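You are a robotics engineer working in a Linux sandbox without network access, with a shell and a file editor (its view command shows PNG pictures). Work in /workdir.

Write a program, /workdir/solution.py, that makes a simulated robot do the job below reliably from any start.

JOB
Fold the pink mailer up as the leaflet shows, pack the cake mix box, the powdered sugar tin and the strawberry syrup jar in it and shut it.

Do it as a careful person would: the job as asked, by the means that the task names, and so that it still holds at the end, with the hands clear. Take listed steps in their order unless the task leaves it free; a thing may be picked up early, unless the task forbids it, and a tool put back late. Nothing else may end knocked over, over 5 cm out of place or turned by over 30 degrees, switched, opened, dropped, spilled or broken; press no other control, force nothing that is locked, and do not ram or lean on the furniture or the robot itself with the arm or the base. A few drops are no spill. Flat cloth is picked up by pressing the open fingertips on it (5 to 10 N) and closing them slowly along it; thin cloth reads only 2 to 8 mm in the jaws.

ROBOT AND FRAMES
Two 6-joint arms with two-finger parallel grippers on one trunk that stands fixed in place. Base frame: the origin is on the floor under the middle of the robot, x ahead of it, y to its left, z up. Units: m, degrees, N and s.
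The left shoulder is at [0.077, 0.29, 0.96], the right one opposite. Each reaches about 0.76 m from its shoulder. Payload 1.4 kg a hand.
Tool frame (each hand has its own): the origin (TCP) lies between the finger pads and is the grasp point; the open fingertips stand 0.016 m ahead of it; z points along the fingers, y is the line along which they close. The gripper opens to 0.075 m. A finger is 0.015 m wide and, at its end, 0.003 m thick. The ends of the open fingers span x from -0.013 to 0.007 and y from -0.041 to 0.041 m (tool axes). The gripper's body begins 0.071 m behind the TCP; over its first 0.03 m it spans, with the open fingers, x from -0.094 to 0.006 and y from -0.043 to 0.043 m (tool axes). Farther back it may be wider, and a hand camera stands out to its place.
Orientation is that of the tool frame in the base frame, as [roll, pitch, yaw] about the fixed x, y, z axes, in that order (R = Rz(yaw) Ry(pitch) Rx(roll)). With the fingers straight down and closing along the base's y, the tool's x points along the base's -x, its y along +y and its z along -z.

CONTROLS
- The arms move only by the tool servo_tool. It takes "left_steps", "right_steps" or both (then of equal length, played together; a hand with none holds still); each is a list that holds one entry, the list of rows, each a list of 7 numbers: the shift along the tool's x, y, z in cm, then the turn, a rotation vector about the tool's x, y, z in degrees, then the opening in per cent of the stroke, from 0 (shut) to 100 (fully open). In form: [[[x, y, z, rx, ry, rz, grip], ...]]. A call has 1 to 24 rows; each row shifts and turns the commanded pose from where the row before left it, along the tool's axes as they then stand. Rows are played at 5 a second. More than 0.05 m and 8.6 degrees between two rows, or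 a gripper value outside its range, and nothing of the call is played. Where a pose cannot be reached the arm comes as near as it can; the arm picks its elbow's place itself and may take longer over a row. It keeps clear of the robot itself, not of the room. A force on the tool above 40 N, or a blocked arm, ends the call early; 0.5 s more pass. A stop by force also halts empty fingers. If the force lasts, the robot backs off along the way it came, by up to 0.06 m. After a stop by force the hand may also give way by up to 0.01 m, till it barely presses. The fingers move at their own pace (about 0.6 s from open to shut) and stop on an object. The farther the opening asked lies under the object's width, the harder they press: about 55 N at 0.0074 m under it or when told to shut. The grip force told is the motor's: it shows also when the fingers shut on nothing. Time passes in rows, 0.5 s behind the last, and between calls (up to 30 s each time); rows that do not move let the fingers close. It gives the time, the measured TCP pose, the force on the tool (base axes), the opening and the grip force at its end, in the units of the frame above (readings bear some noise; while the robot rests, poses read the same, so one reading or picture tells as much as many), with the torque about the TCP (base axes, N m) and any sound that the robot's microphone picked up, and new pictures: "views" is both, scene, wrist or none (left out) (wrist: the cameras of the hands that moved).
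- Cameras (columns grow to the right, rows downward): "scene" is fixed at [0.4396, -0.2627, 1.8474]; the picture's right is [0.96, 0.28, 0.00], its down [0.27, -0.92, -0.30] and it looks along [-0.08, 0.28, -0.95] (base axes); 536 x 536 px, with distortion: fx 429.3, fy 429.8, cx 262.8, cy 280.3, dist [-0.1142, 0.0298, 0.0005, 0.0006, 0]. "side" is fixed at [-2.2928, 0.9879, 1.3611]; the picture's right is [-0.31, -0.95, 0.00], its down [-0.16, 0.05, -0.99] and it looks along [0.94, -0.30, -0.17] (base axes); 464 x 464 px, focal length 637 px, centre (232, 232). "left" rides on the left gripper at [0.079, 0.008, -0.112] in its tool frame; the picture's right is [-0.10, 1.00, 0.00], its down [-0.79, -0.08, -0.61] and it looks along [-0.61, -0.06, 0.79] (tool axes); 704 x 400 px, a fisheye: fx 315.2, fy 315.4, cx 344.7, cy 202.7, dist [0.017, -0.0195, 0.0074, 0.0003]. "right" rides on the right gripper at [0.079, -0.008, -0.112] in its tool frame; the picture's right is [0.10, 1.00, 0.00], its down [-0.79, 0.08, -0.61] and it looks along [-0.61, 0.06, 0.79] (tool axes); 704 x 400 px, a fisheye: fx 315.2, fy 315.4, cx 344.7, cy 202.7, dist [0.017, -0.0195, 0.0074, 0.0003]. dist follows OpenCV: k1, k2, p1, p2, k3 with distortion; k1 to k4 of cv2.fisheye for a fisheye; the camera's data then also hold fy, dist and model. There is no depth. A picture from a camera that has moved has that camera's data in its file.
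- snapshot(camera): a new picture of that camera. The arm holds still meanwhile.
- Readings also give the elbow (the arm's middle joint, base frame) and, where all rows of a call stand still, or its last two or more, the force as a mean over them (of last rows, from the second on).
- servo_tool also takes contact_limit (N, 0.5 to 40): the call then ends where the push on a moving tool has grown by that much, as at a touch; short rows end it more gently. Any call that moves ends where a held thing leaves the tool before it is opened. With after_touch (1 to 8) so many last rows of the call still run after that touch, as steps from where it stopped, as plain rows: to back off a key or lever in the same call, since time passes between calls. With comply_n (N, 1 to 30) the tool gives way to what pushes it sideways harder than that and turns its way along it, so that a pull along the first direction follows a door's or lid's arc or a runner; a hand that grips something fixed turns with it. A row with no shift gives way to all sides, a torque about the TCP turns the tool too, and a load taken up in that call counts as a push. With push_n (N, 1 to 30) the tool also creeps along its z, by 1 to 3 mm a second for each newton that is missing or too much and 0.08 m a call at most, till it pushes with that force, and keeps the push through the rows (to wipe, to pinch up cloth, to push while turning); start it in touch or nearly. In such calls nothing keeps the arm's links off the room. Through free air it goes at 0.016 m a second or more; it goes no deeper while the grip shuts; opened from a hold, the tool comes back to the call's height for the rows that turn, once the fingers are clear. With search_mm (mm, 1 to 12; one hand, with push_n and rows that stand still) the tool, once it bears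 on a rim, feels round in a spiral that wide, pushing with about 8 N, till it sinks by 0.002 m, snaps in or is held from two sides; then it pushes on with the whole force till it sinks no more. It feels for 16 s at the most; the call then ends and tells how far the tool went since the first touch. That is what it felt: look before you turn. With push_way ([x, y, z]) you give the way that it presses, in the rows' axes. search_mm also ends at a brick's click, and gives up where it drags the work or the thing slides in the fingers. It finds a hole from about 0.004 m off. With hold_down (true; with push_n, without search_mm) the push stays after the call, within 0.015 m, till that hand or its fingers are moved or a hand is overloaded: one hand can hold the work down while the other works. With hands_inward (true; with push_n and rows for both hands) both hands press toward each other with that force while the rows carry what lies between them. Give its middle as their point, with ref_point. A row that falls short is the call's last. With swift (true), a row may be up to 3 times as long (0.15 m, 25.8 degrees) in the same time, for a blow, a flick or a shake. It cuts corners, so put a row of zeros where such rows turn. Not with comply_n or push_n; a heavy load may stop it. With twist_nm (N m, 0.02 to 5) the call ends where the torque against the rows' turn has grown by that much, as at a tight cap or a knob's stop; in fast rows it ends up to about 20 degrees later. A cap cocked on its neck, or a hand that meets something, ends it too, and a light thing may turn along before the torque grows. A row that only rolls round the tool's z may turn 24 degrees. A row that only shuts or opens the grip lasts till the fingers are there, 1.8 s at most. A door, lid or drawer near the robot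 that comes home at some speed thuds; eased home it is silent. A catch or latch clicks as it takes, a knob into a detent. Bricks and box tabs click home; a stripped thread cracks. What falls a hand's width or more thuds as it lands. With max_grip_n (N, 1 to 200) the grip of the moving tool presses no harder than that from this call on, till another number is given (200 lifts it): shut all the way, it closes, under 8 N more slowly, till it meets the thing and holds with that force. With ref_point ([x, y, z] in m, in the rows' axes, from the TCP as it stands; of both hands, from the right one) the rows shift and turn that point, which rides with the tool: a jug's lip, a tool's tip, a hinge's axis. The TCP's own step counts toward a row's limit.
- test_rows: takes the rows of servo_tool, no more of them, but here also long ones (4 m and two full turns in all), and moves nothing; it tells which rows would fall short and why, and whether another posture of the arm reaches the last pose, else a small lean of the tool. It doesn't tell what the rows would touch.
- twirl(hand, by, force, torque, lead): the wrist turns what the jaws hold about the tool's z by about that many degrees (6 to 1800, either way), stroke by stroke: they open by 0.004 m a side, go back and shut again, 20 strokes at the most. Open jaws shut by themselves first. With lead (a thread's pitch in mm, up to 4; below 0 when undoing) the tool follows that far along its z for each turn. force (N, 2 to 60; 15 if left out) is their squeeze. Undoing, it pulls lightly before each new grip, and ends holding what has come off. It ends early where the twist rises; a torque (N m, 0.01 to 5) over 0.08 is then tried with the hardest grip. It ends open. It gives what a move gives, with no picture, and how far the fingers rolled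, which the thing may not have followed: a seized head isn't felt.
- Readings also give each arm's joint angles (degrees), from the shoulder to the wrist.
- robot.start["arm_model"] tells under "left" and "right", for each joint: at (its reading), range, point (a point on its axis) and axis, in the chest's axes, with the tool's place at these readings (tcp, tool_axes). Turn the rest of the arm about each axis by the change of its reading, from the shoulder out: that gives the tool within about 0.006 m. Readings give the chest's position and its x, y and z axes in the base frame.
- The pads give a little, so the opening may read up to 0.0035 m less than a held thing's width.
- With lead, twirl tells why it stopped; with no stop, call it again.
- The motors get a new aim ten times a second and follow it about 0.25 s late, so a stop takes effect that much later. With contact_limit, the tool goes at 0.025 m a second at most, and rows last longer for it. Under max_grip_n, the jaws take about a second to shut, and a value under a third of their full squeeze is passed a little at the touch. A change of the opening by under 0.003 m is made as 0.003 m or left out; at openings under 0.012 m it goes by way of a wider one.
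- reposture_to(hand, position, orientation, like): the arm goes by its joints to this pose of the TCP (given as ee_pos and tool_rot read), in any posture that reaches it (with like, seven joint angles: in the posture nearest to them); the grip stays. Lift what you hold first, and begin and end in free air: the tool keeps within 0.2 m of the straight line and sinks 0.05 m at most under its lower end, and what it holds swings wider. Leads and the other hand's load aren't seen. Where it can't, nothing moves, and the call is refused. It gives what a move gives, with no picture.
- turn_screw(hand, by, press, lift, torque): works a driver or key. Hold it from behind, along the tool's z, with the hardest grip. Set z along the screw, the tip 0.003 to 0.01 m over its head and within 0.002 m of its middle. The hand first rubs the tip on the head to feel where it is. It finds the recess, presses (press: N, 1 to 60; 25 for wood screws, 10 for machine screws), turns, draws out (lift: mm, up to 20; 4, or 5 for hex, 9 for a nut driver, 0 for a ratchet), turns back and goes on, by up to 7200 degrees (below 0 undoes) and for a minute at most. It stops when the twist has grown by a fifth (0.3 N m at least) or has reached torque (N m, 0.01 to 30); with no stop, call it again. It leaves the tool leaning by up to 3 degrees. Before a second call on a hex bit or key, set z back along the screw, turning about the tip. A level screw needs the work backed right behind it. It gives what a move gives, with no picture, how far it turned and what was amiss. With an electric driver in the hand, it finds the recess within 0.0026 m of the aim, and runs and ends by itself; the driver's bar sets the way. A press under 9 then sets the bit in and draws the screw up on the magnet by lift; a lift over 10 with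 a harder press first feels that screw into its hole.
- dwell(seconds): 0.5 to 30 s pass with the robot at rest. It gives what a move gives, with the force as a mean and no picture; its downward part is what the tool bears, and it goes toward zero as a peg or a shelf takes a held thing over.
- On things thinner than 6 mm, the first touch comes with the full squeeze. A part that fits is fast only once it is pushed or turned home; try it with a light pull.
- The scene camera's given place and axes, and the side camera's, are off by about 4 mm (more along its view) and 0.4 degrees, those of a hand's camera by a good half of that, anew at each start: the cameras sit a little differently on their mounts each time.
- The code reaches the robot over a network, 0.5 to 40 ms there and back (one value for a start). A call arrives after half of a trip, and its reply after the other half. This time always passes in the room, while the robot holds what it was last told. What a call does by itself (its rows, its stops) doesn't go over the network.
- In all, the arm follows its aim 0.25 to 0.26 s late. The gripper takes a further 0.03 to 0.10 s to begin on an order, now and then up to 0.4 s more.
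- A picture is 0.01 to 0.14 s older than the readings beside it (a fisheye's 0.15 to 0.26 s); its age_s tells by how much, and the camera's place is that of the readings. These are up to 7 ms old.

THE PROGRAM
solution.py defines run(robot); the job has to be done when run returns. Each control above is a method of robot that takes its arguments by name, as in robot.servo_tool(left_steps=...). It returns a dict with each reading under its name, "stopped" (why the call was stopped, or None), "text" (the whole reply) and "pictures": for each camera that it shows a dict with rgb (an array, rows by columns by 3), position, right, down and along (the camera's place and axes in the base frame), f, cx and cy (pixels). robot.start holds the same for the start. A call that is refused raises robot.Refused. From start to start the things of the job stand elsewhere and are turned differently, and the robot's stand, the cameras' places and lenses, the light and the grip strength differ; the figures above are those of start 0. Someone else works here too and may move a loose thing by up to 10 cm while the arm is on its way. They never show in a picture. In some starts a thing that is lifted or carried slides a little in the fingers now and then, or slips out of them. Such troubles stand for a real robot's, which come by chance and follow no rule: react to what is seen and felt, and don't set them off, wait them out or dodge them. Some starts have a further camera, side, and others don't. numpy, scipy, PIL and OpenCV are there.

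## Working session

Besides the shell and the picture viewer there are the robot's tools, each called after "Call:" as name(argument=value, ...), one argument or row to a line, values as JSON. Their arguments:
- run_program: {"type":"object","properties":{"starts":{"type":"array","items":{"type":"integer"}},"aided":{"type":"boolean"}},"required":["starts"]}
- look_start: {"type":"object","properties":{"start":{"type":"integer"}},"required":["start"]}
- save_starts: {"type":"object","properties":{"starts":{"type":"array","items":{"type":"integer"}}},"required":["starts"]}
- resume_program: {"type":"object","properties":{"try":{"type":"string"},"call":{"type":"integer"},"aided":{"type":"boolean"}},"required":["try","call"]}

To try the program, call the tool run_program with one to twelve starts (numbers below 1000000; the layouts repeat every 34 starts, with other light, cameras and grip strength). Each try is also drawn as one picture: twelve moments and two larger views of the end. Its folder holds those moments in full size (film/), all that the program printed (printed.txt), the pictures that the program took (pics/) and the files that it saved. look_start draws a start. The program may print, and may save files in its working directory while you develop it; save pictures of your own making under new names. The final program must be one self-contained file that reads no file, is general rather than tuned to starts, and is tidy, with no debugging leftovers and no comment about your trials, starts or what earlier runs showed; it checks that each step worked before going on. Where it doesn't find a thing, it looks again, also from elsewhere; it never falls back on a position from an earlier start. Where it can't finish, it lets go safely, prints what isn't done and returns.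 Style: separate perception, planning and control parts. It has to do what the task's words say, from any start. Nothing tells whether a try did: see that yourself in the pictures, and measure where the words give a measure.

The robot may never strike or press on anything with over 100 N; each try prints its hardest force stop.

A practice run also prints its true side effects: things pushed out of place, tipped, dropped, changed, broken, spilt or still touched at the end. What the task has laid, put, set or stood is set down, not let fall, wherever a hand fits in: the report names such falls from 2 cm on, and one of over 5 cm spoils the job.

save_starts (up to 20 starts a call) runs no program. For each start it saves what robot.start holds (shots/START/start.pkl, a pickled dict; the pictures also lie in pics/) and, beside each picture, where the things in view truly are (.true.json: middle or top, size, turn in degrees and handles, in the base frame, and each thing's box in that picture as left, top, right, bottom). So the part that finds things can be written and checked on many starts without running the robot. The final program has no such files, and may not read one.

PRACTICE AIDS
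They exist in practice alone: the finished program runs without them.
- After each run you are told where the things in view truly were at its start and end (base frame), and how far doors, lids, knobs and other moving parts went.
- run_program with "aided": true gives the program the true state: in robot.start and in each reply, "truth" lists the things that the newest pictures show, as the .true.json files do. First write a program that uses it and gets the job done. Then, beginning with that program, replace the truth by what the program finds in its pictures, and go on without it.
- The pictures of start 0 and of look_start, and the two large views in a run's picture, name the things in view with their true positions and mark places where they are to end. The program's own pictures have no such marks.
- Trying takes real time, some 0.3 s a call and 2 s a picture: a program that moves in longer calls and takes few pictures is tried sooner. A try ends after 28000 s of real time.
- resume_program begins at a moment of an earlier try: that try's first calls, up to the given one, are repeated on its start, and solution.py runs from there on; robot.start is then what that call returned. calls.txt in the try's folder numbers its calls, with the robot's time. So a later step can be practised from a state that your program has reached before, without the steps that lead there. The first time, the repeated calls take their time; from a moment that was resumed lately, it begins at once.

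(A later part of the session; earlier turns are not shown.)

```bash
cd /workdir && ls && cat tools/exp && cat tools/build.py && wc -l src/*.py
```

```text
dev
pics
runs
shots
solution.py
src
start0
tools
v
#!/bin/bash
# exp "ARGS of Lab" : writes a dev solution.py
cat > /workdir/solution.py <<F
import os; os.environ['OMP_NUM_THREADS']=os.environ['OPENBLAS_NUM_THREADS']='1'
import sys; sys.path.insert(0,'/workdir/dev')
from lab import *
def run(robot): Lab(robot,$1).play()
F
import glob,sys
src='\n\n'.join(open(f).read() for f in sorted(glob.glob('/workdir/src/*.py')))
src=''.join(l for l in src.splitlines(True) if not l.rstrip().endswith('# dev'))
compile(src,'solution','exec')
open('/workdir/dev/sol.py','w').write(src)
if len(sys.argv)>1: open('/workdir/solution.py','w').write(src)
   115 src/a_geometry.py
   127 src/b_robot.py
   129 src/c_mailer.py
   484 src/d_perception.py
   100 src/e_eyes.py
   264 src/f0_planning.py
   548 src/f1_steps.py
   178 src/g_stands.py
   299 src/i_control.py
   473 src/j_moves.py
   244 src/k_job.py
  2961 total
```

```bash
cd /workdir && cat src/k_job.py
```

```text
# ---------------------------------------------------------------------------------------------
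# The job
# ---------------------------------------------------------------------------------------------

# How a side may be left by a roll: the angles of its outer wall, rim and inner wall.
SIDE_STATES = [(90, 78, 100), (52, 33, 78), (48, 20, 48), (38, 5, 27), (3, 0, 19)]


class Job(Hands):
    """The steps of the job. Each is checked by a look, and tried again if it did not work."""

    def steps(self):
        return ([('finding the things', self.get_bearings)] +
                [('creasing a side', self.fold, ('inner', side)) for side in SIDES] +
                [('raising the front wall', self.fold, 'front')] +
                [(f'folding a {ear} in', self.fold, (ear, side)) for ear in ('back ear', 'front ear') for side in SIDES] +
                [('raising the back wall', self.raise_back)] +
                [('rolling a side in', self.lock_side)] * len(SIDES) +
                [('packing the goods', self.pack)] * len(GOODS) +
                [('folding a wing', self.fold, ('wing', side)) for side in SIDES] +
                [('shutting the lid', self.close), ('putting the board back', self.put_board_back)])

    def work(self, first=0):
        steps = self.steps()
        for k, (_, step, *args) in list(enumerate(steps))[first:]:
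            self.made, self.shunned = [], []
            self.begin(k, step, args)  # dev
            try:
                step(*args)
            except Exception as trouble:
                print(traceback.format_exc()[-600:] if not isinstance(trouble, Trouble) else '', end='')  # dev
                print(f'Stopped: {trouble}. Not done:', ', '.join(dict.fromkeys(name for name, *_ in steps[k:])))
                break
        self.clear_away()

    def clear_away(self):
        self.withdraw(HANDS)
        try:
            self.go({hand: replace(PARKED[hand], width=OPEN) for hand in HANDS})
        except Trouble as trouble:
            print(f'The arms stay where they are: {trouble}')

    def whim_for(self, move):
        return 0 if move in (self.drag, self.carry) else min(0.12 * self.made.count(move), 0.36)

    def attempt(self, move, *args):
        """Makes a move, in another way if this step has made it before; if it breaks off, the hands withdraw."""
        Option.whim = self.whim_for(move)
        self.made.append(move)
        try:
            return move(*args)
        except Trouble as trouble:
            print(f'A move broke off: {trouble}')
            self.shunned += [place_of(self.mailer.pose)] * isinstance(trouble, Barred)
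            self.withdraw()
        finally:
            Option.whim = 0
            self.eyes.pushed(6, 2.5, 1)

    def get_bearings(self):
        """Looks round from high up, and then at the blank from many sides, which shows the arms' errors."""
        views = [self.eyes.view(hand, self.rig.robot.start['pictures'][hand]) for hand in HANDS]
        seen = self.eyes.discover(views)
        for toward, pitch in ((0, 15), (45, 20), (-45, 20)):
            R = rz(toward) @ ry(-pitch) @ DOWN
            self.go({hand: Way(frame(R, (310, 220 * side + toward, 990)), OPEN) for hand, side in zip(HANDS, SIDES)})
            views += [self.eyes.view(hand) for hand in HANDS]
            seen = (seen and self.eyes.follow(views[-2:])) or self.eyes.discover(views[-2:])
        self.survey() if seen else self.sweep_for_blank()
        self.eyes.take_stock(views)
        for swing, pitch, roll, far in ((30, -10, 12, 290), (-35, 15, -15, 270), (-15, -15, 17, 250), (45, 20, -8, 270)):
            views += self.watch(self.mailer.pose[:3, 3], spread=80, swing=swing, pitch=pitch, roll=roll, far=far)
            self.eyes.follow(views[-2:])
        self.eyes.tracker.anchor()
        self.eyes.take_stock(views)
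        for target in ((600, -200), (650, 300), (450, -450), (700, 0)):
            if 'board' not in [block.name for block in self.planner.blocks]:
                views += self.watch(np.array([*target, TABLE]), pitch=20, far=420)
                self.eyes.take_stock(views)
        self.view_board(40)
        self.eyes.mark_table()
        self.home = self.planner.block('board').pose

    def sweep_for_blank(self):
        for target in product((330, 480), (0, 200, -200)):
            if self.eyes.discover(self.watch(np.array([*target, TABLE]), far=450)):
                return
        raise Trouble('the mailer is not to be seen')

    def stand(self, stage):
        """Slides the mailer to where the arms can do a stage of the job, with the board out of its way."""
        target = choose_stand(self.planner, stage, self.shunned)
        if target is None:
            return
        enough = stage_value(self.planner.supposing(mailer=replace(self.mailer, pose=target)), stage, self.planner.floor) - 0.1
        misses = [np.inf] * 2
        for _ in range(8):
            miss = max(np.divide(apart(self.mailer.pose, target), (7, 2.2)))
            if miss < 1 or miss > 0.8 * misses[-2] or (miss < 3.5 and stage_value(self.planner, stage, enough) > enough):
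                return
            self.note('stand %s %s %.2f' % (stage, vec(place_of(target)), enough))  # dev
            by = clearing_shift(self.planner, target)
            if by is None:
                misses.append(miss)
                stop = next_stop(self.planner, target)
                by_wall = self.eyes.tracker.locked or (self.made.count(self.carry) < 3 and carry_plan(self.planner.supposing(floor=0.15), stop).options)
                self.attempt(self.carry if by_wall else self.drag, stop)
                self.survey()
            else:
                self.shift_board(by)

    def shift_board(self, by):
        self.attempt(self.shove, by)
        self.view_board(np.linalg.norm(by))

    def view_board(self, reach):
        """Finds the board and the goods on it anew; gives the names of the goods that are not known."""
        board = self.planner.block('board')
        elsewhere = [b.name for b in self.planner.blocks if b not in riders(self.planner)]
        views, sought = self.locate(board, reach), [good for good in GOODS if good.name not in elsewhere]
        for swing, pitch in ((30, 10), (-30, 25), (None, None)):
            sought = self.eyes.find_goods(sought, views)
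            if not sought or swing is None:
                return [good.name for good in sought]
            views = self.glance(board.pose[:3, 3], swing, pitch, 380)

    def put_board_back(self):
        for _ in range(3):
            by = (self.home - self.planner.block('board').pose)[:3, 3]
            if np.linalg.norm(by) > 25:
                self.shift_board(by)

    def fold(self, name):
        """Folds a panel till it is seen to rest far enough up."""
        stage, crush = kind(name), 22
        for _ in range(6):
            angle = self.mailer.angle(name)
            if angle >= LEAST[stage]:
                return
            self.stand('box' if stage == 'wing' else stage)
            if stage in ('wing', 'front ear'):
                self.attempt(self.wing if stage == 'wing' else self.front_ear, name[1])
            elif stage == 'inner' or angle < LIFTED:
                self.attempt(self.pinch_lift, name)
            elif stage == 'front':
                self.attempt(self.scoop, name, crush)
                crush = min(crush + 3, 30)
            else:
                self.attempt(self.scoop, name)
            self.survey(name)
        if self.mailer.angle(name) < LEAST[stage] - 3:
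            raise Trouble(f'the {stage} does not stay folded')

    def raise_back(self):
        for _ in range(3):
            if not self.planner.keeper:
                self.stand('crank')
                self.attempt(self.crank)
            if self.planner.keeper:
                self.tilt_back(87)
            self.survey('back')
            if self.planner.keeper and 85 < self.mailer.angle('back') < 89:
                return
        if not self.planner.keeper or not 83 < self.mailer.angle('back') < 91:
            raise Trouble('the back wall does not stand')

    def lock_side(self):
        """Rolls a side over its two ears till its tabs have clicked into their slots, or it stands all the same."""
        locked = [side for side in SIDES if ('outer', side) in self.eyes.tracker.locked]
        side = -locked[0] if locked else SIDES[HANDS.index(self.planner.keeper)]
        creases, ear, clicks = [(name, side) for name in ('outer', 'rim', 'inner')], ('back ear', side), self.rig.clicks
        for _ in range(6):
            if locked and self.planner.keeper != HANDS[side < 0]:
                self.attempt(self.take_over, -side)
                self.survey(ear)
            if locked:
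                self.stand('box')
            rolled = self.mailer.angle(creases[0]) > 80 and sum(map(self.mailer.angle, creases)) > 245
            if rolled and self.made.count(self.reseat) == 2:
                break
            for last in (105, 112, 120):
                if not rolled and self.mailer.angle(ear) < LEAST['back ear']:
                    self.attempt(self.back_ear, side, last)
                    self.survey(ear)
            self.attempt(self.reseat if rolled else self.roll, side)
            if self.rig.clicks - clicks >= 2:
                break
            self.withdraw()
            views = self.watch(apply(self.mailer.pose, (side * 90, 0, 40)))
            self.eyes.decide(views, [dict(zip(creases, angles)) for angles in SIDE_STATES])
            self.survey()
        else:
            raise Trouble('the tabs of a side do not click in')
        self.eyes.tracker.lock(creases + [('front ear', side), ear])
        if locked:
            self.withdraw(HANDS)
            self.survey()

    def pack(self):
        """Packs the nearest good that is not yet in the box. One that is hard to take is first turned or brought nearer."""
        if not any(block.packed is not None for block in self.planner.blocks):
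            self.view_board(30)
        loose = [self.planner.block(good.name) for good in GOODS if self.planner.block(good.name).packed is None]
        good = min(loose, key=lambda g: min(np.linalg.norm(g.pose[:3, 3] - MOUNT[hand]) for hand in HANDS))
        self.locate(good)
        for _ in range(10):
            Option.whim = self.whim_for(self.transfer)
            move, *args = packing_move(self.planner, good)
            if move == 'shift':
                self.shift_board(*args)
            else:
                self.attempt(self.nudge if move == 'turn' else self.transfer, good, *args)
            if not self.mailer.holds(good) or self.eyes.find(good, self.survey(), 15, 15) <= SURE:
                self.locate(good)
            if self.mailer.holds(good):
                good.packed = inverse(self.mailer.pose) @ good.pose
                return
        raise Trouble(f'the {good.name} could not be packed')

    def locate(self, block, reach=30):
        """Finds a thing anew, from other sides and farther round if need be. Gives the views that show it."""
        for swing, pitch, far, more in ((0, 20, 300, 0), (0, 15, 380, 100), (30, 25, 400, 130), (-30, 5, 450, 220)):
            views = self.glance(block.pose[:3, 3], swing, pitch, far + block.size[0] / 3)
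            if views and self.eyes.find(block, views, reach + more, 30 if block.name == 'board' else 90) > SURE:
                if block.name != 'board' and abs((rest := self.resting(block.pose))[2, 3] - block.pose[2, 3]) > 1:
                    block.pose = rest
                    self.eyes.find(block, views, 25, 10)
                return views
        raise Trouble(f'the {block.name} is not to be seen')

    def close(self):
        for _ in range(4):
            self.stand('box')
            self.attempt(self.shut)
            self.survey('lid', 'flap')
            if self.mailer.angle('lid') > 86:
                return
            for side in SIDES * (self.mailer.angle('lid') < 15):
                self.fold(('wing', side))
        raise Trouble('the lid does not stay shut')


def run(robot):
    Job(Rig(robot)).work()
```

```bash
cd /workdir && python3 tools/build.py && tools/exp "stop=99,probe=1" && cat solution.py && cat dev/lab.py && cat tools/sum
```

```text
import os; os.environ['OMP_NUM_THREADS']=os.environ['OPENBLAS_NUM_THREADS']='1'
import sys; sys.path.insert(0,'/workdir/dev')
from lab import *
def run(robot): Lab(robot,stop=99,probe=1).play()
import sys,os,pickle,glob,time,traceback
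sys.path[:0]=['/workdir/dev','/workdir/tools']
for f in sorted(glob.glob('/workdir/src/*.py')): exec(compile(open(f).read(),f,'exec'))
from PIL import Image
np.set_printoptions(precision=1,suppress=True,linewidth=190)
TN={'front wall':'front','back wall':'back','lid':'lid','front flap':'flap','flap':'flap','lid flap':'flap','tuck flap':'flap'}
for s_,n_ in((1,'right'),(-1,'left')):
    for a_,b_ in(('front ear',)*2,('back ear',)*2,('outer wall','outer'),('wall top','rim'),('inner wall','inner'),('lid wing','wing'),('wing','wing')): TN[n_+' '+a_]=(b_,s_)
def vec(v): return '('+','.join('%.0f'%x for x in v).replace('-0','0')+')'
def short(n): return n[:2] if isinstance(n,str) else 'lr'[n[1]>0]+'.'+''.join(w[:2] for w in n[0].split())
def true_mailer(things,old=None):
    T={t['name'].replace('pink mailer ',''):t for t in things}; ang=dict(old.angles) if old else {}
    for k,t in T.items():
        if 'now' in t: ang[TN[k]]=t['now']
    A=[];B=[]
    for k,v in{'front wall':(0,-66.5),'back wall':(0,66.5),'right outer wall':(108.2,0),'left outer wall':(-108.2,0),'pink mailer':(0,0)}.items():
        if k in T: A.append(v); B.append(np.array(T[k].get('pivot',T[k]['centre'])[:2])*1000)
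    if len(A)<2: return Mailer(old.pose,ang) if old else None
    A=np.array(A);B=np.array(B);a=A-A.mean(0);b=B-B.mean(0)
    th=np.degrees(np.arctan2((a[:,0]*b[:,1]-a[:,1]*b[:,0]).sum(),(a*b).sum()))
    return Mailer(frame(rz(th),[*(B.mean(0)-rz(th)[:2,:2]@A.mean(0)),740]),ang)
def describe(m): return 'M(%.0f,%.0f,%.1f) '%(*m.pose[:2,3],heading(m.pose))+' '.join('%s=%.0f'%(short(k),v) for k,v in m.angles.items() if abs(v)>1.5)
class Tap:
    """wraps robot: keeps truth, numbers calls, saves pictures with state"""
    def __init__(s,robot): s.r=robot; s.start=robot.start; s.Refused=robot.Refused; s.m=None; s.n=s.m_n=0; s.things={}; s.rig=None; s.note(robot.start)
    def note(s,r):
        if 't' in r: s.last=r
        if r.get('truth'):
            s.m=true_mailer(r['truth'],s.m); s.things.update({t['name']:t for t in r['truth']})
    def __getattr__(s,k):
        def f(**a):
            r=getattr(s.r,k)(**a); s.n+=1; s.m_n=s.n if k=='servo_tool' else s.m_n; s.note(r) if k!='test_rows' else 0
            if k=='test_rows' and 'row ' in r['text'][6:] and 'short' in r['text']: print('!?',s.last['t'],*[l[:1]+' '+l[l.find('(row'):][:85] for l in r['text'].split('\n') if 'short' in l])
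            if k!='test_rows':
                if r['stopped'] or 'short' in r['text']: print('!!',r['t'],(r['stopped'] or '').split(';')[0][11:],*[l[-75:] for l in r['text'].split('\n') if 'short' in l])
            for l in r['text'].split('\n'):
                if any(k in l.lower() for k in('sound','hear','click','thud','microph')): print('    %.1f'%s.last['t'],k[:4],l)
            return r
        return f
class LabEyes(Eyes):
    def view(s,hand,picture=None):
        picture=picture or s.rig.picture(hand); v=Eyes.view(s,hand,picture); s.count=getattr(s,'count',0)+1; v.tag='%03d%s'%(s.count,hand[0]); t=s.rig.robot
        pickle.dump((picture,s.rig.arms,hand,s.greys[hand],s.tracker.state,s.tracker.cov,t.m,t.things,s.planner.blocks),open('v_%s.pkl'%v.tag,'wb')); return v
    def tell(s,tag,views,ok,before):
        m,t=s.planner.mailer,s.rig.robot.m; o=[]; c=place_of(m.pose)-before
        sup=[(v.tag,*s.tracker.support([v])) for v in views]; o+=['%s:%d/%d'%x for x in sup if not ok or x[1]<.8*x[2] or x[2]<40]
        if np.abs(c*(1,1,2)).max()>7: o.append('c'+vec(c))
        if t:
            d=place_of(m.pose)-place_of(t.pose)
            if np.abs((d-getattr(s,'d',99))*(1,1,2)).max()>4: s.d=d; o.append('d'+vec(d))
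            e={n:m.angle(n)-t.angle(n) for n in NAMES[1:]}
            for k in SIDES: e['inner',k]+=e.pop(('rim',k))
            o+=['%s%+.0f'%(short(n),x) for n,x in e.items() if abs(x)>2.5+2*(kind(n)=='inner')]
        news=s.job.news(None if t else m)
        if o or news or not ok: print('  ',views[0].tag[:3],'' if ok else 'FAILED',*o,'|',news)
    def follow(s,views,loose=()):
        b=place_of(s.planner.mailer.pose); ok=Eyes.follow(s,views,loose); s.tell('look',views,ok,b); return ok
    def discover(s,views):
        b=place_of(s.planner.mailer.pose); ok=Eyes.discover(s,views); s.tell('discover',views,ok,b); return ok
    def find(s,block,views,*a):
        b=place_of(block.pose); q=Eyes.find(s,block,views,*a); t=[t for n,t in s.rig.robot.things.items() if block.name in n.split() and 'centre' in t]
        print('   find',block.name,views[-1].tag,'%.2f'%q,vec(np.r_[place_of(block.pose),block.pose[2,3]-740]),*['d'+vec(block.pose[:2,3]-1000*np.array(t['centre'][:2])) for t in t[:1]]); return q
class Lab(Job):
    def __init__(s,robot,run=None,call=0,stop=99,probe=True):
        sys.stdout=open('log.txt','w',buffering=1); s.robot=Tap(robot); s.stop,s.probe,s.seen,s.first,s.clock=stop,probe,[],0,time.process_time()
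        Job.__init__(s,Rig(s.robot)); s.eyes=LabEyes(s.rig,s.planner); s.eyes.job=s; s.rig.trace=lambda h,x: s.note('  x'+vec(x),s.mailer.pose,h,truth=s.probe>1)
        if run:
            t=robot.start['t']; f=min(glob.glob('/workdir/runs/%s*/st_*.pkl'%run),key=lambda f:abs(float(f.split('st_')[-1][:-4])-t))
            arms,s.robot.m,s.robot.n,s.robot.things,s.eyes.tracker,s.eyes.greys,s.eyes.count,pl,s.first,more=pickle.load(open(f,'rb')); print('resume',t,f[-13:],'step',s.first)
            s.robot.n=s.robot.m_n=call or s.robot.n; s.eyes.tracker.locked=getattr(s.eyes.tracker,'locked',set()); s.arms.update(arms); vars(s.planner).update(pl); vars(s).update(more); s.eyes.publish()
    def save(s):
        pickle.dump((s.arms,s.robot.m,s.robot.m_n,s.robot.things,s.eyes.tracker,s.eyes.greys,getattr(s.eyes,'count',0),{k:v for k,v in vars(s.planner).items() if k!='arms'},s.k,
                     {k:v for k,v in vars(s).items() if k in('home',)}),open('st_%.1f.pkl'%s.robot.last['t'],'wb'))
    def begin(s,k,step,args):
        s.k=k; s.save(); print('== %d %s%s t=%.0f call %d cpu %.0f'%(k,step.__name__,args,s.robot.last['t'],s.robot.m_n,time.process_time()-s.clock))
        if k>=s.stop: raise SystemExit
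    def attempt(s,move,*a):
        s.save(); print(' -%d'%s.robot.m_n,end=''); return Job.attempt(s,move,*a)
    def play(s):
        try: s.work(s.first)
        except SystemExit: pass
        except Exception: print(traceback.format_exc()[-900:])
        print('END t=%.0f'%s.robot.last['t'],describe(s.robot.m) if s.robot.m else '')
    def news(s,m=None):
        m=m or s.robot.m; o=[]; seen=s.seen=s.seen or {'p':0}
        if np.abs((place_of(m.pose)-seen['p'])*(1,1,2)).max()>3.5: seen['p']=place_of(m.pose); o.append('M'+vec(seen['p']))
        for n in NAMES[1:]:
            if abs(m.angle(n)-seen.get(n,0))>1.6: seen[n]=m.angle(n); o.append('%s=%.0f'%(short(n),seen[n]))
        return ' '.join(o)
    def note(s,tag,*a,truth=0):
        if not a or isinstance(a[0],Way): return print(' ',tag,' || '.join(show(s.planner,w) for w in a))
        if truth and s.probe and s.robot.m: s.robot.snapshot(camera='scene')
        if s.probe>2: print('pic',s.robot.n+1); s.robot.snapshot(camera=a[1])
        F,o=a[0],''
        for h in a[1:]:
            r=s.arms[h]; o+=' %s e%s F%s w%.0f'%(h[0].upper(),vec(-r.miss()@F[:3,:3]),vec(r.force@F[:3,:3]),r.width)
        print('    ',tag,o,'|',s.news() if s.robot.m else '',*(['%.1f/%.1f/%.1f'%(s.robot.m.angle(('outer',k)),s.robot.m.angle(('rim',k)),sum(s.robot.m.angle((n,k)) for n in('outer','rim','inner'))) for k in [SIDES[HANDS.index(a[1])]*-1]] if truth>1 and s.robot.m else []))
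def load_view(f):
    pic,arms,hand,greys,state,cov,m,things,blocks=pickle.load(open(f,'rb')); tr=Tracker(); tr.state,tr.cov=state,cov
    v=View(pic,arms[hand],arms[OTHER[hand]],np.median(greys,axis=0) if len(greys)>4 else None); v.pic=pic; v.things=things; v.blocks=blocks; return v,tr,m
def guarded(f):
    def run(robot):
        try: f(robot)
        except Exception: print(traceback.format_exc()[-700:])
    return run
def fake(x,y,yaw,angles={}):
    arms={}
    for h in HANDS:
        T=PARKED[h].pose; arms[h]=Arm(h,{h+'_tool_rot':Rotation.from_matrix(T[:3,:3]).as_euler('xyz',degrees=True),h+'_ee_pos':T[:3,3]/1000,h+'_force':[0,0,0],h+'_gripper_width':0})
    p=Planner(arms); p.mailer=Mailer(frame(rz(yaw),(x,y,740)),dict(angles)); return p
def show(p,w):
    T=inverse(p.mailer.pose)@w.pose; z=-T[:3,2]; t=np.degrees(np.arccos(z[2])); return '%s cam%.0f lean%s'%(vec(apply(T,w.at)),heading(T),vec(z[:2]/max(np.hypot(*z[:2]),1e-9)*t))
def why(p,hand,ways):
    """worst joint room, plate gap and nearest panel"""
    o=[]
    for i,w in enumerate(ways):
        st=Stance(p.arms[hand],w); q=np.degrees(p.arms[hand].joints(w.pose)[0]); m=p.mailer.bent(w.angles)
        c=st.clearance(m,p.blocks,w.touch,1); who=''
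        if c<12:
            hp=hand_points(w.width); pts=np.vstack([apply(w.pose,hp),st.true[HAND_BALLS:]]); rad=np.r_[np.zeros(len(hp)),RADII[HAND_BALLS:]]; b=(1e9,'')
            for k,(n,F) in enumerate(m.frames().items()):
                l=apply(inverse(F),pts); g=np.hypot((l[:,:2]@EDGES[k][:,:2].T+EDGES[k][:,2]).max(1).clip(0),l[:,2]-1.5)-rad
                if n in w.touch or (w.touch and F[2,2]>.99 and abs(F[2,3]-740)<10): g[:2*len(FINGER)]=1e9
                j=g.argmin(); b=min(b,(g[j],short(n)+':'+(str(hp[j].astype(int).tolist()).replace(' ','') if j<len(hp) else 'B%d'%(j-len(hp)+HAND_BALLS))))
            who='%.0f'%c+(b[1] if b[0]-3<c+.5 else 'table')
        j=np.minimum(q-np.degrees(LOW),np.degrees(HIGH)-q).argmin()
        e=('j%d=%.0f/r%.0f'%(j,q[j],st.room) if st.room<7 else 'plate%.1f'%st.ease() if st.ease()<1 else '')
        if e or who: o.append('%d[%s %s]'%(i,e,who))
    return ' '.join(o)
def why2(p,hand,ways,other):
    b=Stance(p.arms[OTHER[hand]],other); o=[]
    for i,w in enumerate(ways):
        a=Stance(p.arms[hand],w); g=np.minimum(cdist(a.read,b.read),cdist(a.true,b.true))-RADII[:,None]-RADII
        if g.min()<12: o.append('%d[%.0f %d-%d]'%(i,g.min(),*np.unravel_index(g.argmin(),g.shape)))
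    return ' '.join(o)
#!/bin/bash
# sum RUN : short summary of each start of a run
for d in /workdir/runs/$1_*; do echo "### $(basename $d)"; grep -E "^==|^!!|broke|Stopped|END|FAILED|Error|stay where" $d/log.txt | grep -v "left the tool" | sed -E 's/^== ([0-9]+) .* t=([0-9]+) call.*/\1@\2/; s/; the commanded pose.*//; s/\(the readings are from after the stop\)//; s/the force on the tool passed its limit at/F/' | grep -v "broke off: stopped" | awk '/^[0-9]+@/{printf "%s ",$0;next}{print substr($0,1,130)}'; done
```

Call:
run_program(
  starts=[137,138,139,140,141,142,143,144,146,147,149,150],
  aided=true,
)

```text
start 137: the program ran to its end; ended at 869 s after 846 calls; force stops 0; side effects: none; picture: runs/086_start137/film.png
truly, at the start (base frame, m): pink mailer middle [0.374, 0.224, 0.741], turned -109.0 degrees; cake mix box middle [0.476, -0.15, 0.766], turned 13.0 degrees; pink mailer inside top [0.378, 0.223, 0.743], turned -109.0 degrees; powdered sugar tin middle [0.477, -0.242, 0.766], turned -2.0 degrees; strawberry syrup jar middle [0.522, -0.318, 0.773], turned 10.0 degrees; pink mailer right outer wall middle [0.327, 0.087, 0.741], turned to 0.0 degrees (shut 90.0, open 0.0); pink mailer right front ear middle [0.234, 0.129, 0.741], turned to -0.0 degrees (shut 90.0, open 0.0); pink mailer right wall top middle [0.314, 0.049, 0.741], turned to 0.0 degrees (shut 90.0, open 0.0); pink mailer right inner wall middle [0.302, 0.012, 0.741], turned to 0.0 degrees (shut 90.0, open 0.0); pink mailer right back ear middle [0.427, 0.063, 0.741], turned to 0.0 degrees (shut 90.0, open 0.0); pink mailer front wall middle [0.277, 0.257, 0.741], turned to 0.0 degrees (shut 90.0, open 0.0); pink mailer back wall middle [0.472, 0.191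, 0.741], turned to -0.0 degrees (shut 90.0, open 0.0); small goods board middle [0.491, -0.234, 0.746], turned 10.0 degrees; pink mailer right lid wing middle [0.528, 0.04, 0.741], turned to 0.0 degrees (shut 90.0, open 0.0); pink mailer left front ear middle [0.321, 0.384, 0.741], turned to -0.0 degrees (shut 90.0, open 0.0); pink mailer lid middle [0.567, 0.158, 0.741], turned to 0.0 degrees (shut 90.0, open 0.0)
truly, at the end (base frame, m): pink mailer middle [0.372, 0.082, 0.741], turned -87.0 degrees; cake mix box middle [0.374, 0.114, 0.757], turned 4.0 degrees; pink mailer inside top [0.376, 0.082, 0.743], turned -87.0 degrees; powdered sugar tin middle [0.404, 0.047, 0.757], turned 73.0 degrees; strawberry syrup jar middle [0.345, 0.041, 0.764], turned 123.0 degrees; pink mailer left wall top middle [0.366, 0.187, 0.814], turned to 93.3 degrees (shut 90.0, open 0.0); pink mailer left front ear middle [0.329, 0.185, 0.777], turned to 89.6 degrees (shut 90.0, open 0.0); pink mailer left outer wall middle [0.366, 0.19, 0.778], turned to 89.6 degrees (shut 90.0, open 0.0); pink mailer left lid wing middle [0.367, 0.177, 0.785], turned to 92.9 degrees (shut 90.0, open 0.0); pink mailer left inner wall middle [0.366, 0.183, 0.778], turned to 86.1 degrees (shut 90.0, open 0.0); pink mailer left back ear middle [0.402, 0.189, 0.776], turned to 89.6 degrees (shut 90.0, open 0.0); pink mailer lid middle [0.372, 0.082, 0.812], turned to 91.0 degrees (shut 90.0, open 0.0); pink mailer front wall middle [0.305, 0.078, 0.778], turned to 89.3 degrees (shut 90.0, open 0.0); pink mailer tuck flap middle [0.308, 0.078, 0.777], turned to 88.7 degrees (shut 90.0, open 0.0); small goods board middle [0.491, -0.234, 0.746], turned 10.0 degrees; pink mailer back wall middle [0.438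, 0.086, 0.778], turned to 91.0 degrees (shut 90.0, open 0.0)
truly, parts that move: pink mailer right outer wall turns from 90 (shut) to 0 (open) degrees: 0 at the start, 0 to 90.4 on the way, 89.7 at the end; pink mailer right front ear turns from 90 (shut) to 0 (open) degrees: -0 at the start, -43.1 to 169.6 on the way, 89.6 at the end; pink mailer right wall top turns from 90 (shut) to 0 (open) degrees: 0 at the start, -0.5 to 98.5 on the way, 81.3 at the end; pink mailer right inner wall turns from 90 (shut) to 0 (open) degrees: 0 at the start, 0 to 110.3 on the way, 98.1 at the end; pink mailer right back ear turns from 90 (shut) to 0 (open) degrees: 0 at the start, 0 to 169 on the way, 89.6 at the end; pink mailer front wall turns from 90 (shut) to 0 (open) degrees: 0 at the start, 0 to 155.1 on the way, 89.3 at the end; pink mailer back wall turns from 90 (shut) to 0 (open) degrees: -0 at the start, -0.1 to 92 on the way, 91 at the end; pink mailer right lid wing turns from 90 (shut) to 0 (open) degrees: 0 at the start, 0 to 170.4 on the way, 89.6 at the end

start 138: the program ran to its end; ended at 1073 s after 996 calls; force stops 0; side effects: none; picture: runs/086_start138/film.png
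truly, at the start (base frame, m): pink mailer middle [0.382, 0.114, 0.741], turned -51.0 degrees; cake mix box middle [0.739, -0.197, 0.766], turned -159.0 degrees; pink mailer inside top [0.386, 0.117, 0.743], turned -51.0 degrees; powdered sugar tin middle [0.726, -0.107, 0.766], turned -174.0 degrees; strawberry syrup jar middle [0.672, -0.037, 0.773], turned -162.0 degrees; pink mailer right front ear middle [0.388, -0.055, 0.741], turned to -0.0 degrees (shut 90.0, open 0.0); pink mailer left outer wall middle [0.291, 0.227, 0.741], turned to 0.0 degrees (shut 90.0, open 0.0); pink mailer left front ear middle [0.218, 0.156, 0.741], turned to -0.0 degrees (shut 90.0, open 0.0); pink mailer left wall top middle [0.266, 0.258, 0.741], turned to 0.0 degrees (shut 90.0, open 0.0); pink mailer front wall middle [0.302, 0.05, 0.741], turned to 0.0 degrees (shut 90.0, open 0.0); pink mailer left inner wall middle [0.242, 0.289, 0.741], turned to 0.0 degrees (shut 90.0, open 0.0); pink mailer left back ear middle [0.377, 0.283, 0.741], turned to 0.0 degrees (shut 90.0, open 0.0); pink mailer right wall top middle [0.498, -0.029, 0.741], turned to 0.0 degrees (shut 90.0, open 0.0); pink mailer right inner wall middle [0.523, -0.06, 0.741], turned to 0.0 degrees (shut 90.0, open 0.0); pink mailer right outer wall middle [0.473, 0.002, 0.741], turned to 0.0 degrees (shut 90.0, open 0.0); pink mailer back wall middle [0.463, 0.179, 0.741], turned to -0.0 degrees (shut 90.0, open 0.0)
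truly, at the end (base frame, m): pink mailer middle [0.382, 0.099, 0.741], turned -88.0 degrees; cake mix box middle [0.385, 0.133, 0.757], turned -177.0 degrees; pink mailer inside top [0.386, 0.099, 0.743], turned -88.0 degrees; powdered sugar tin middle [0.414, 0.067, 0.757], turned -168.0 degrees; strawberry syrup jar middle [0.353, 0.059, 0.764], turned -58.0 degrees; pink mailer left wall top middle [0.379, 0.204, 0.815], turned to 80.1 degrees (shut 90.0, open 0.0); pink mailer left front ear middle [0.342, 0.202, 0.777], turned to 89.6 degrees (shut 90.0, open 0.0); pink mailer left outer wall middle [0.378, 0.207, 0.778], turned to 89.7 degrees (shut 90.0, open 0.0); pink mailer left lid wing middle [0.379, 0.196, 0.785], turned to 89.8 degrees (shut 90.0, open 0.0); pink mailer left inner wall middle [0.379, 0.2, 0.78], turned to 99.3 degrees (shut 90.0, open 0.0); pink mailer left back ear middle [0.414, 0.205, 0.776], turned to 89.6 degrees (shut 90.0, open 0.0); pink mailer lid middle [0.382, 0.099, 0.812], turned to 91.0 degrees (shut 90.0, open 0.0); pink mailer front wall middle [0.315, 0.096, 0.778], turned to 89.3 degrees (shut 90.0, open 0.0); pink mailer tuck flap middle [0.318, 0.096, 0.777], turned to 88.7 degrees (shut 90.0, open 0.0); pink mailer back wall middle [0.448, 0.101, 0.778], turned to 91.0 degrees (shut 90.0, open 0.0); dish towel middle [0.094, 0.727, 0.769], its own corners [[0.218, 0.745, 0.741], [0.069, 0.699, 0.741], [-0.003, 0.611, 0.747], [0.17, 0.791, 0.786]], 16% lying open
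truly, parts that move: pink mailer right front ear turns from 90 (shut) to 0 (open) degrees: -0 at the start, -56.7 to 172 on the way, 89.6 at the end; pink mailer left outer wall turns from 90 (shut) to 0 (open) degrees: 0 at the start, 0 to 90.3 on the way, 89.7 at the end; pink mailer left front ear turns from 90 (shut) to 0 (open) degrees: -0 at the start, -56.7 to 165.1 on the way, 89.6 at the end; pink mailer left wall top turns from 90 (shut) to 0 (open) degrees: 0 at the start, -1.7 to 98.2 on the way, 80.1 at the end; pink mailer front wall turns from 90 (shut) to 0 (open) degrees: 0 at the start, 0 to 155.7 on the way, 89.3 at the end; pink mailer left inner wall turns from 90 (shut) to 0 (open) degrees: 0 at the start, 0 to 110.6 on the way, 99.3 at the end; pink mailer left back ear turns from 90 (shut) to 0 (open) degrees: 0 at the start, 0 to 164.9 on the way, 89.6 at the end; pink mailer right wall top turns from 90 (shut) to 0 (open) degrees: 0 at the start, -0.2 to 98 on the way, 92.3 at the end

start 139: the program ran to its end; ended at 1135 s after 1084 calls; force stops 0; side effects: none; picture: runs/086_start139/film.png
truly, at the start (base frame, m): pink mailer middle [0.352, 0.011, 0.741], turned -45.0 degrees; cake mix box middle [0.658, -0.267, 0.766], turned 175.0 degrees; pink mailer inside top [0.354, 0.014, 0.743], turned -45.0 degrees; powdered sugar tin middle [0.686, -0.18, 0.766], turned 160.0 degrees; strawberry syrup jar middle [0.668, -0.094, 0.773], turned 172.0 degrees; pink mailer left outer wall middle [0.249, 0.113, 0.741], turned to 0.0 degrees (shut 90.0, open 0.0); pink mailer left front ear middle [0.184, 0.034, 0.741], turned to -0.0 degrees (shut 90.0, open 0.0); pink mailer left wall top middle [0.221,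 0.141, 0.741], turned to 0.0 degrees (shut 90.0, open 0.0); pink mailer right front ear middle [0.376, -0.156, 0.741], turned to -0.0 degrees (shut 90.0, open 0.0); pink mailer front wall middle [0.279, -0.062, 0.741], turned to 0.0 degrees (shut 90.0, open 0.0); pink mailer left back ear middle [0.328, 0.178, 0.741], turned to 0.0 degrees (shut 90.0, open 0.0); pink mailer left inner wall middle [0.193, 0.169, 0.741], turned to 0.0 degrees (shut 90.0, open 0.0); pink mailer back wall middle [0.424, 0.084, 0.741], turned to -0.0 degrees (shut 90.0, open 0.0); pink mailer right wall top middle [0.483, -0.119, 0.741], turned to 0.0 degrees (shut 90.0, open 0.0); pink mailer right outer wall middle [0.454, -0.091, 0.741], turned to 0.0 degrees (shut 90.0, open 0.0); pink mailer right inner wall middle [0.511, -0.147, 0.741], turned to 0.0 degrees (shut 90.0, open 0.0)
truly, at the end (base frame, m): pink mailer middle [0.38, 0.099, 0.741], turned -89.0 degrees; cake mix box middle [0.386, 0.135, 0.757], turned -178.0 degrees; powdered sugar tin middle [0.411, 0.067, 0.757], turned 169.0 degrees; strawberry syrup jar middle [0.342, 0.059, 0.764], turned -77.0 degrees; pink mailer left wall top middle [0.379, 0.204, 0.814], turned to 93.6 degrees (shut 90.0, open 0.0); pink mailer left front ear middle [0.342, 0.203, 0.777], turned to 89.6 degrees (shut 90.0, open 0.0); pink mailer left outer wall middle [0.378, 0.207, 0.778], turned to 89.6 degrees (shut 90.0, open 0.0); pink mailer left lid wing middle [0.379, 0.196, 0.785], turned to 89.2 degrees (shut 90.0, open 0.0); pink mailer left inner wall middle [0.379, 0.2, 0.778], turned to 85.8 degrees (shut 90.0, open 0.0); pink mailer lid middle [0.38, 0.099, 0.812], turned to 91.0 degrees (shut 90.0, open 0.0); pink mailer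 front wall middle [0.313, 0.098, 0.778], turned to 89.3 degrees (shut 90.0, open 0.0); pink mailer tuck flap middle [0.316, 0.098, 0.777], turned to 88.7 degrees (shut 90.0, open 0.0); pink mailer back wall middle [0.446, 0.1, 0.778], turned to 91.0 degrees (shut 90.0, open 0.0); mailer leaflet middle [0.643, 0.463, 0.873], turned -56.0 degrees; pink mailer right wall top middle [0.382, -0.006, 0.814], turned to 92.7 degrees (shut 90.0, open 0.0)
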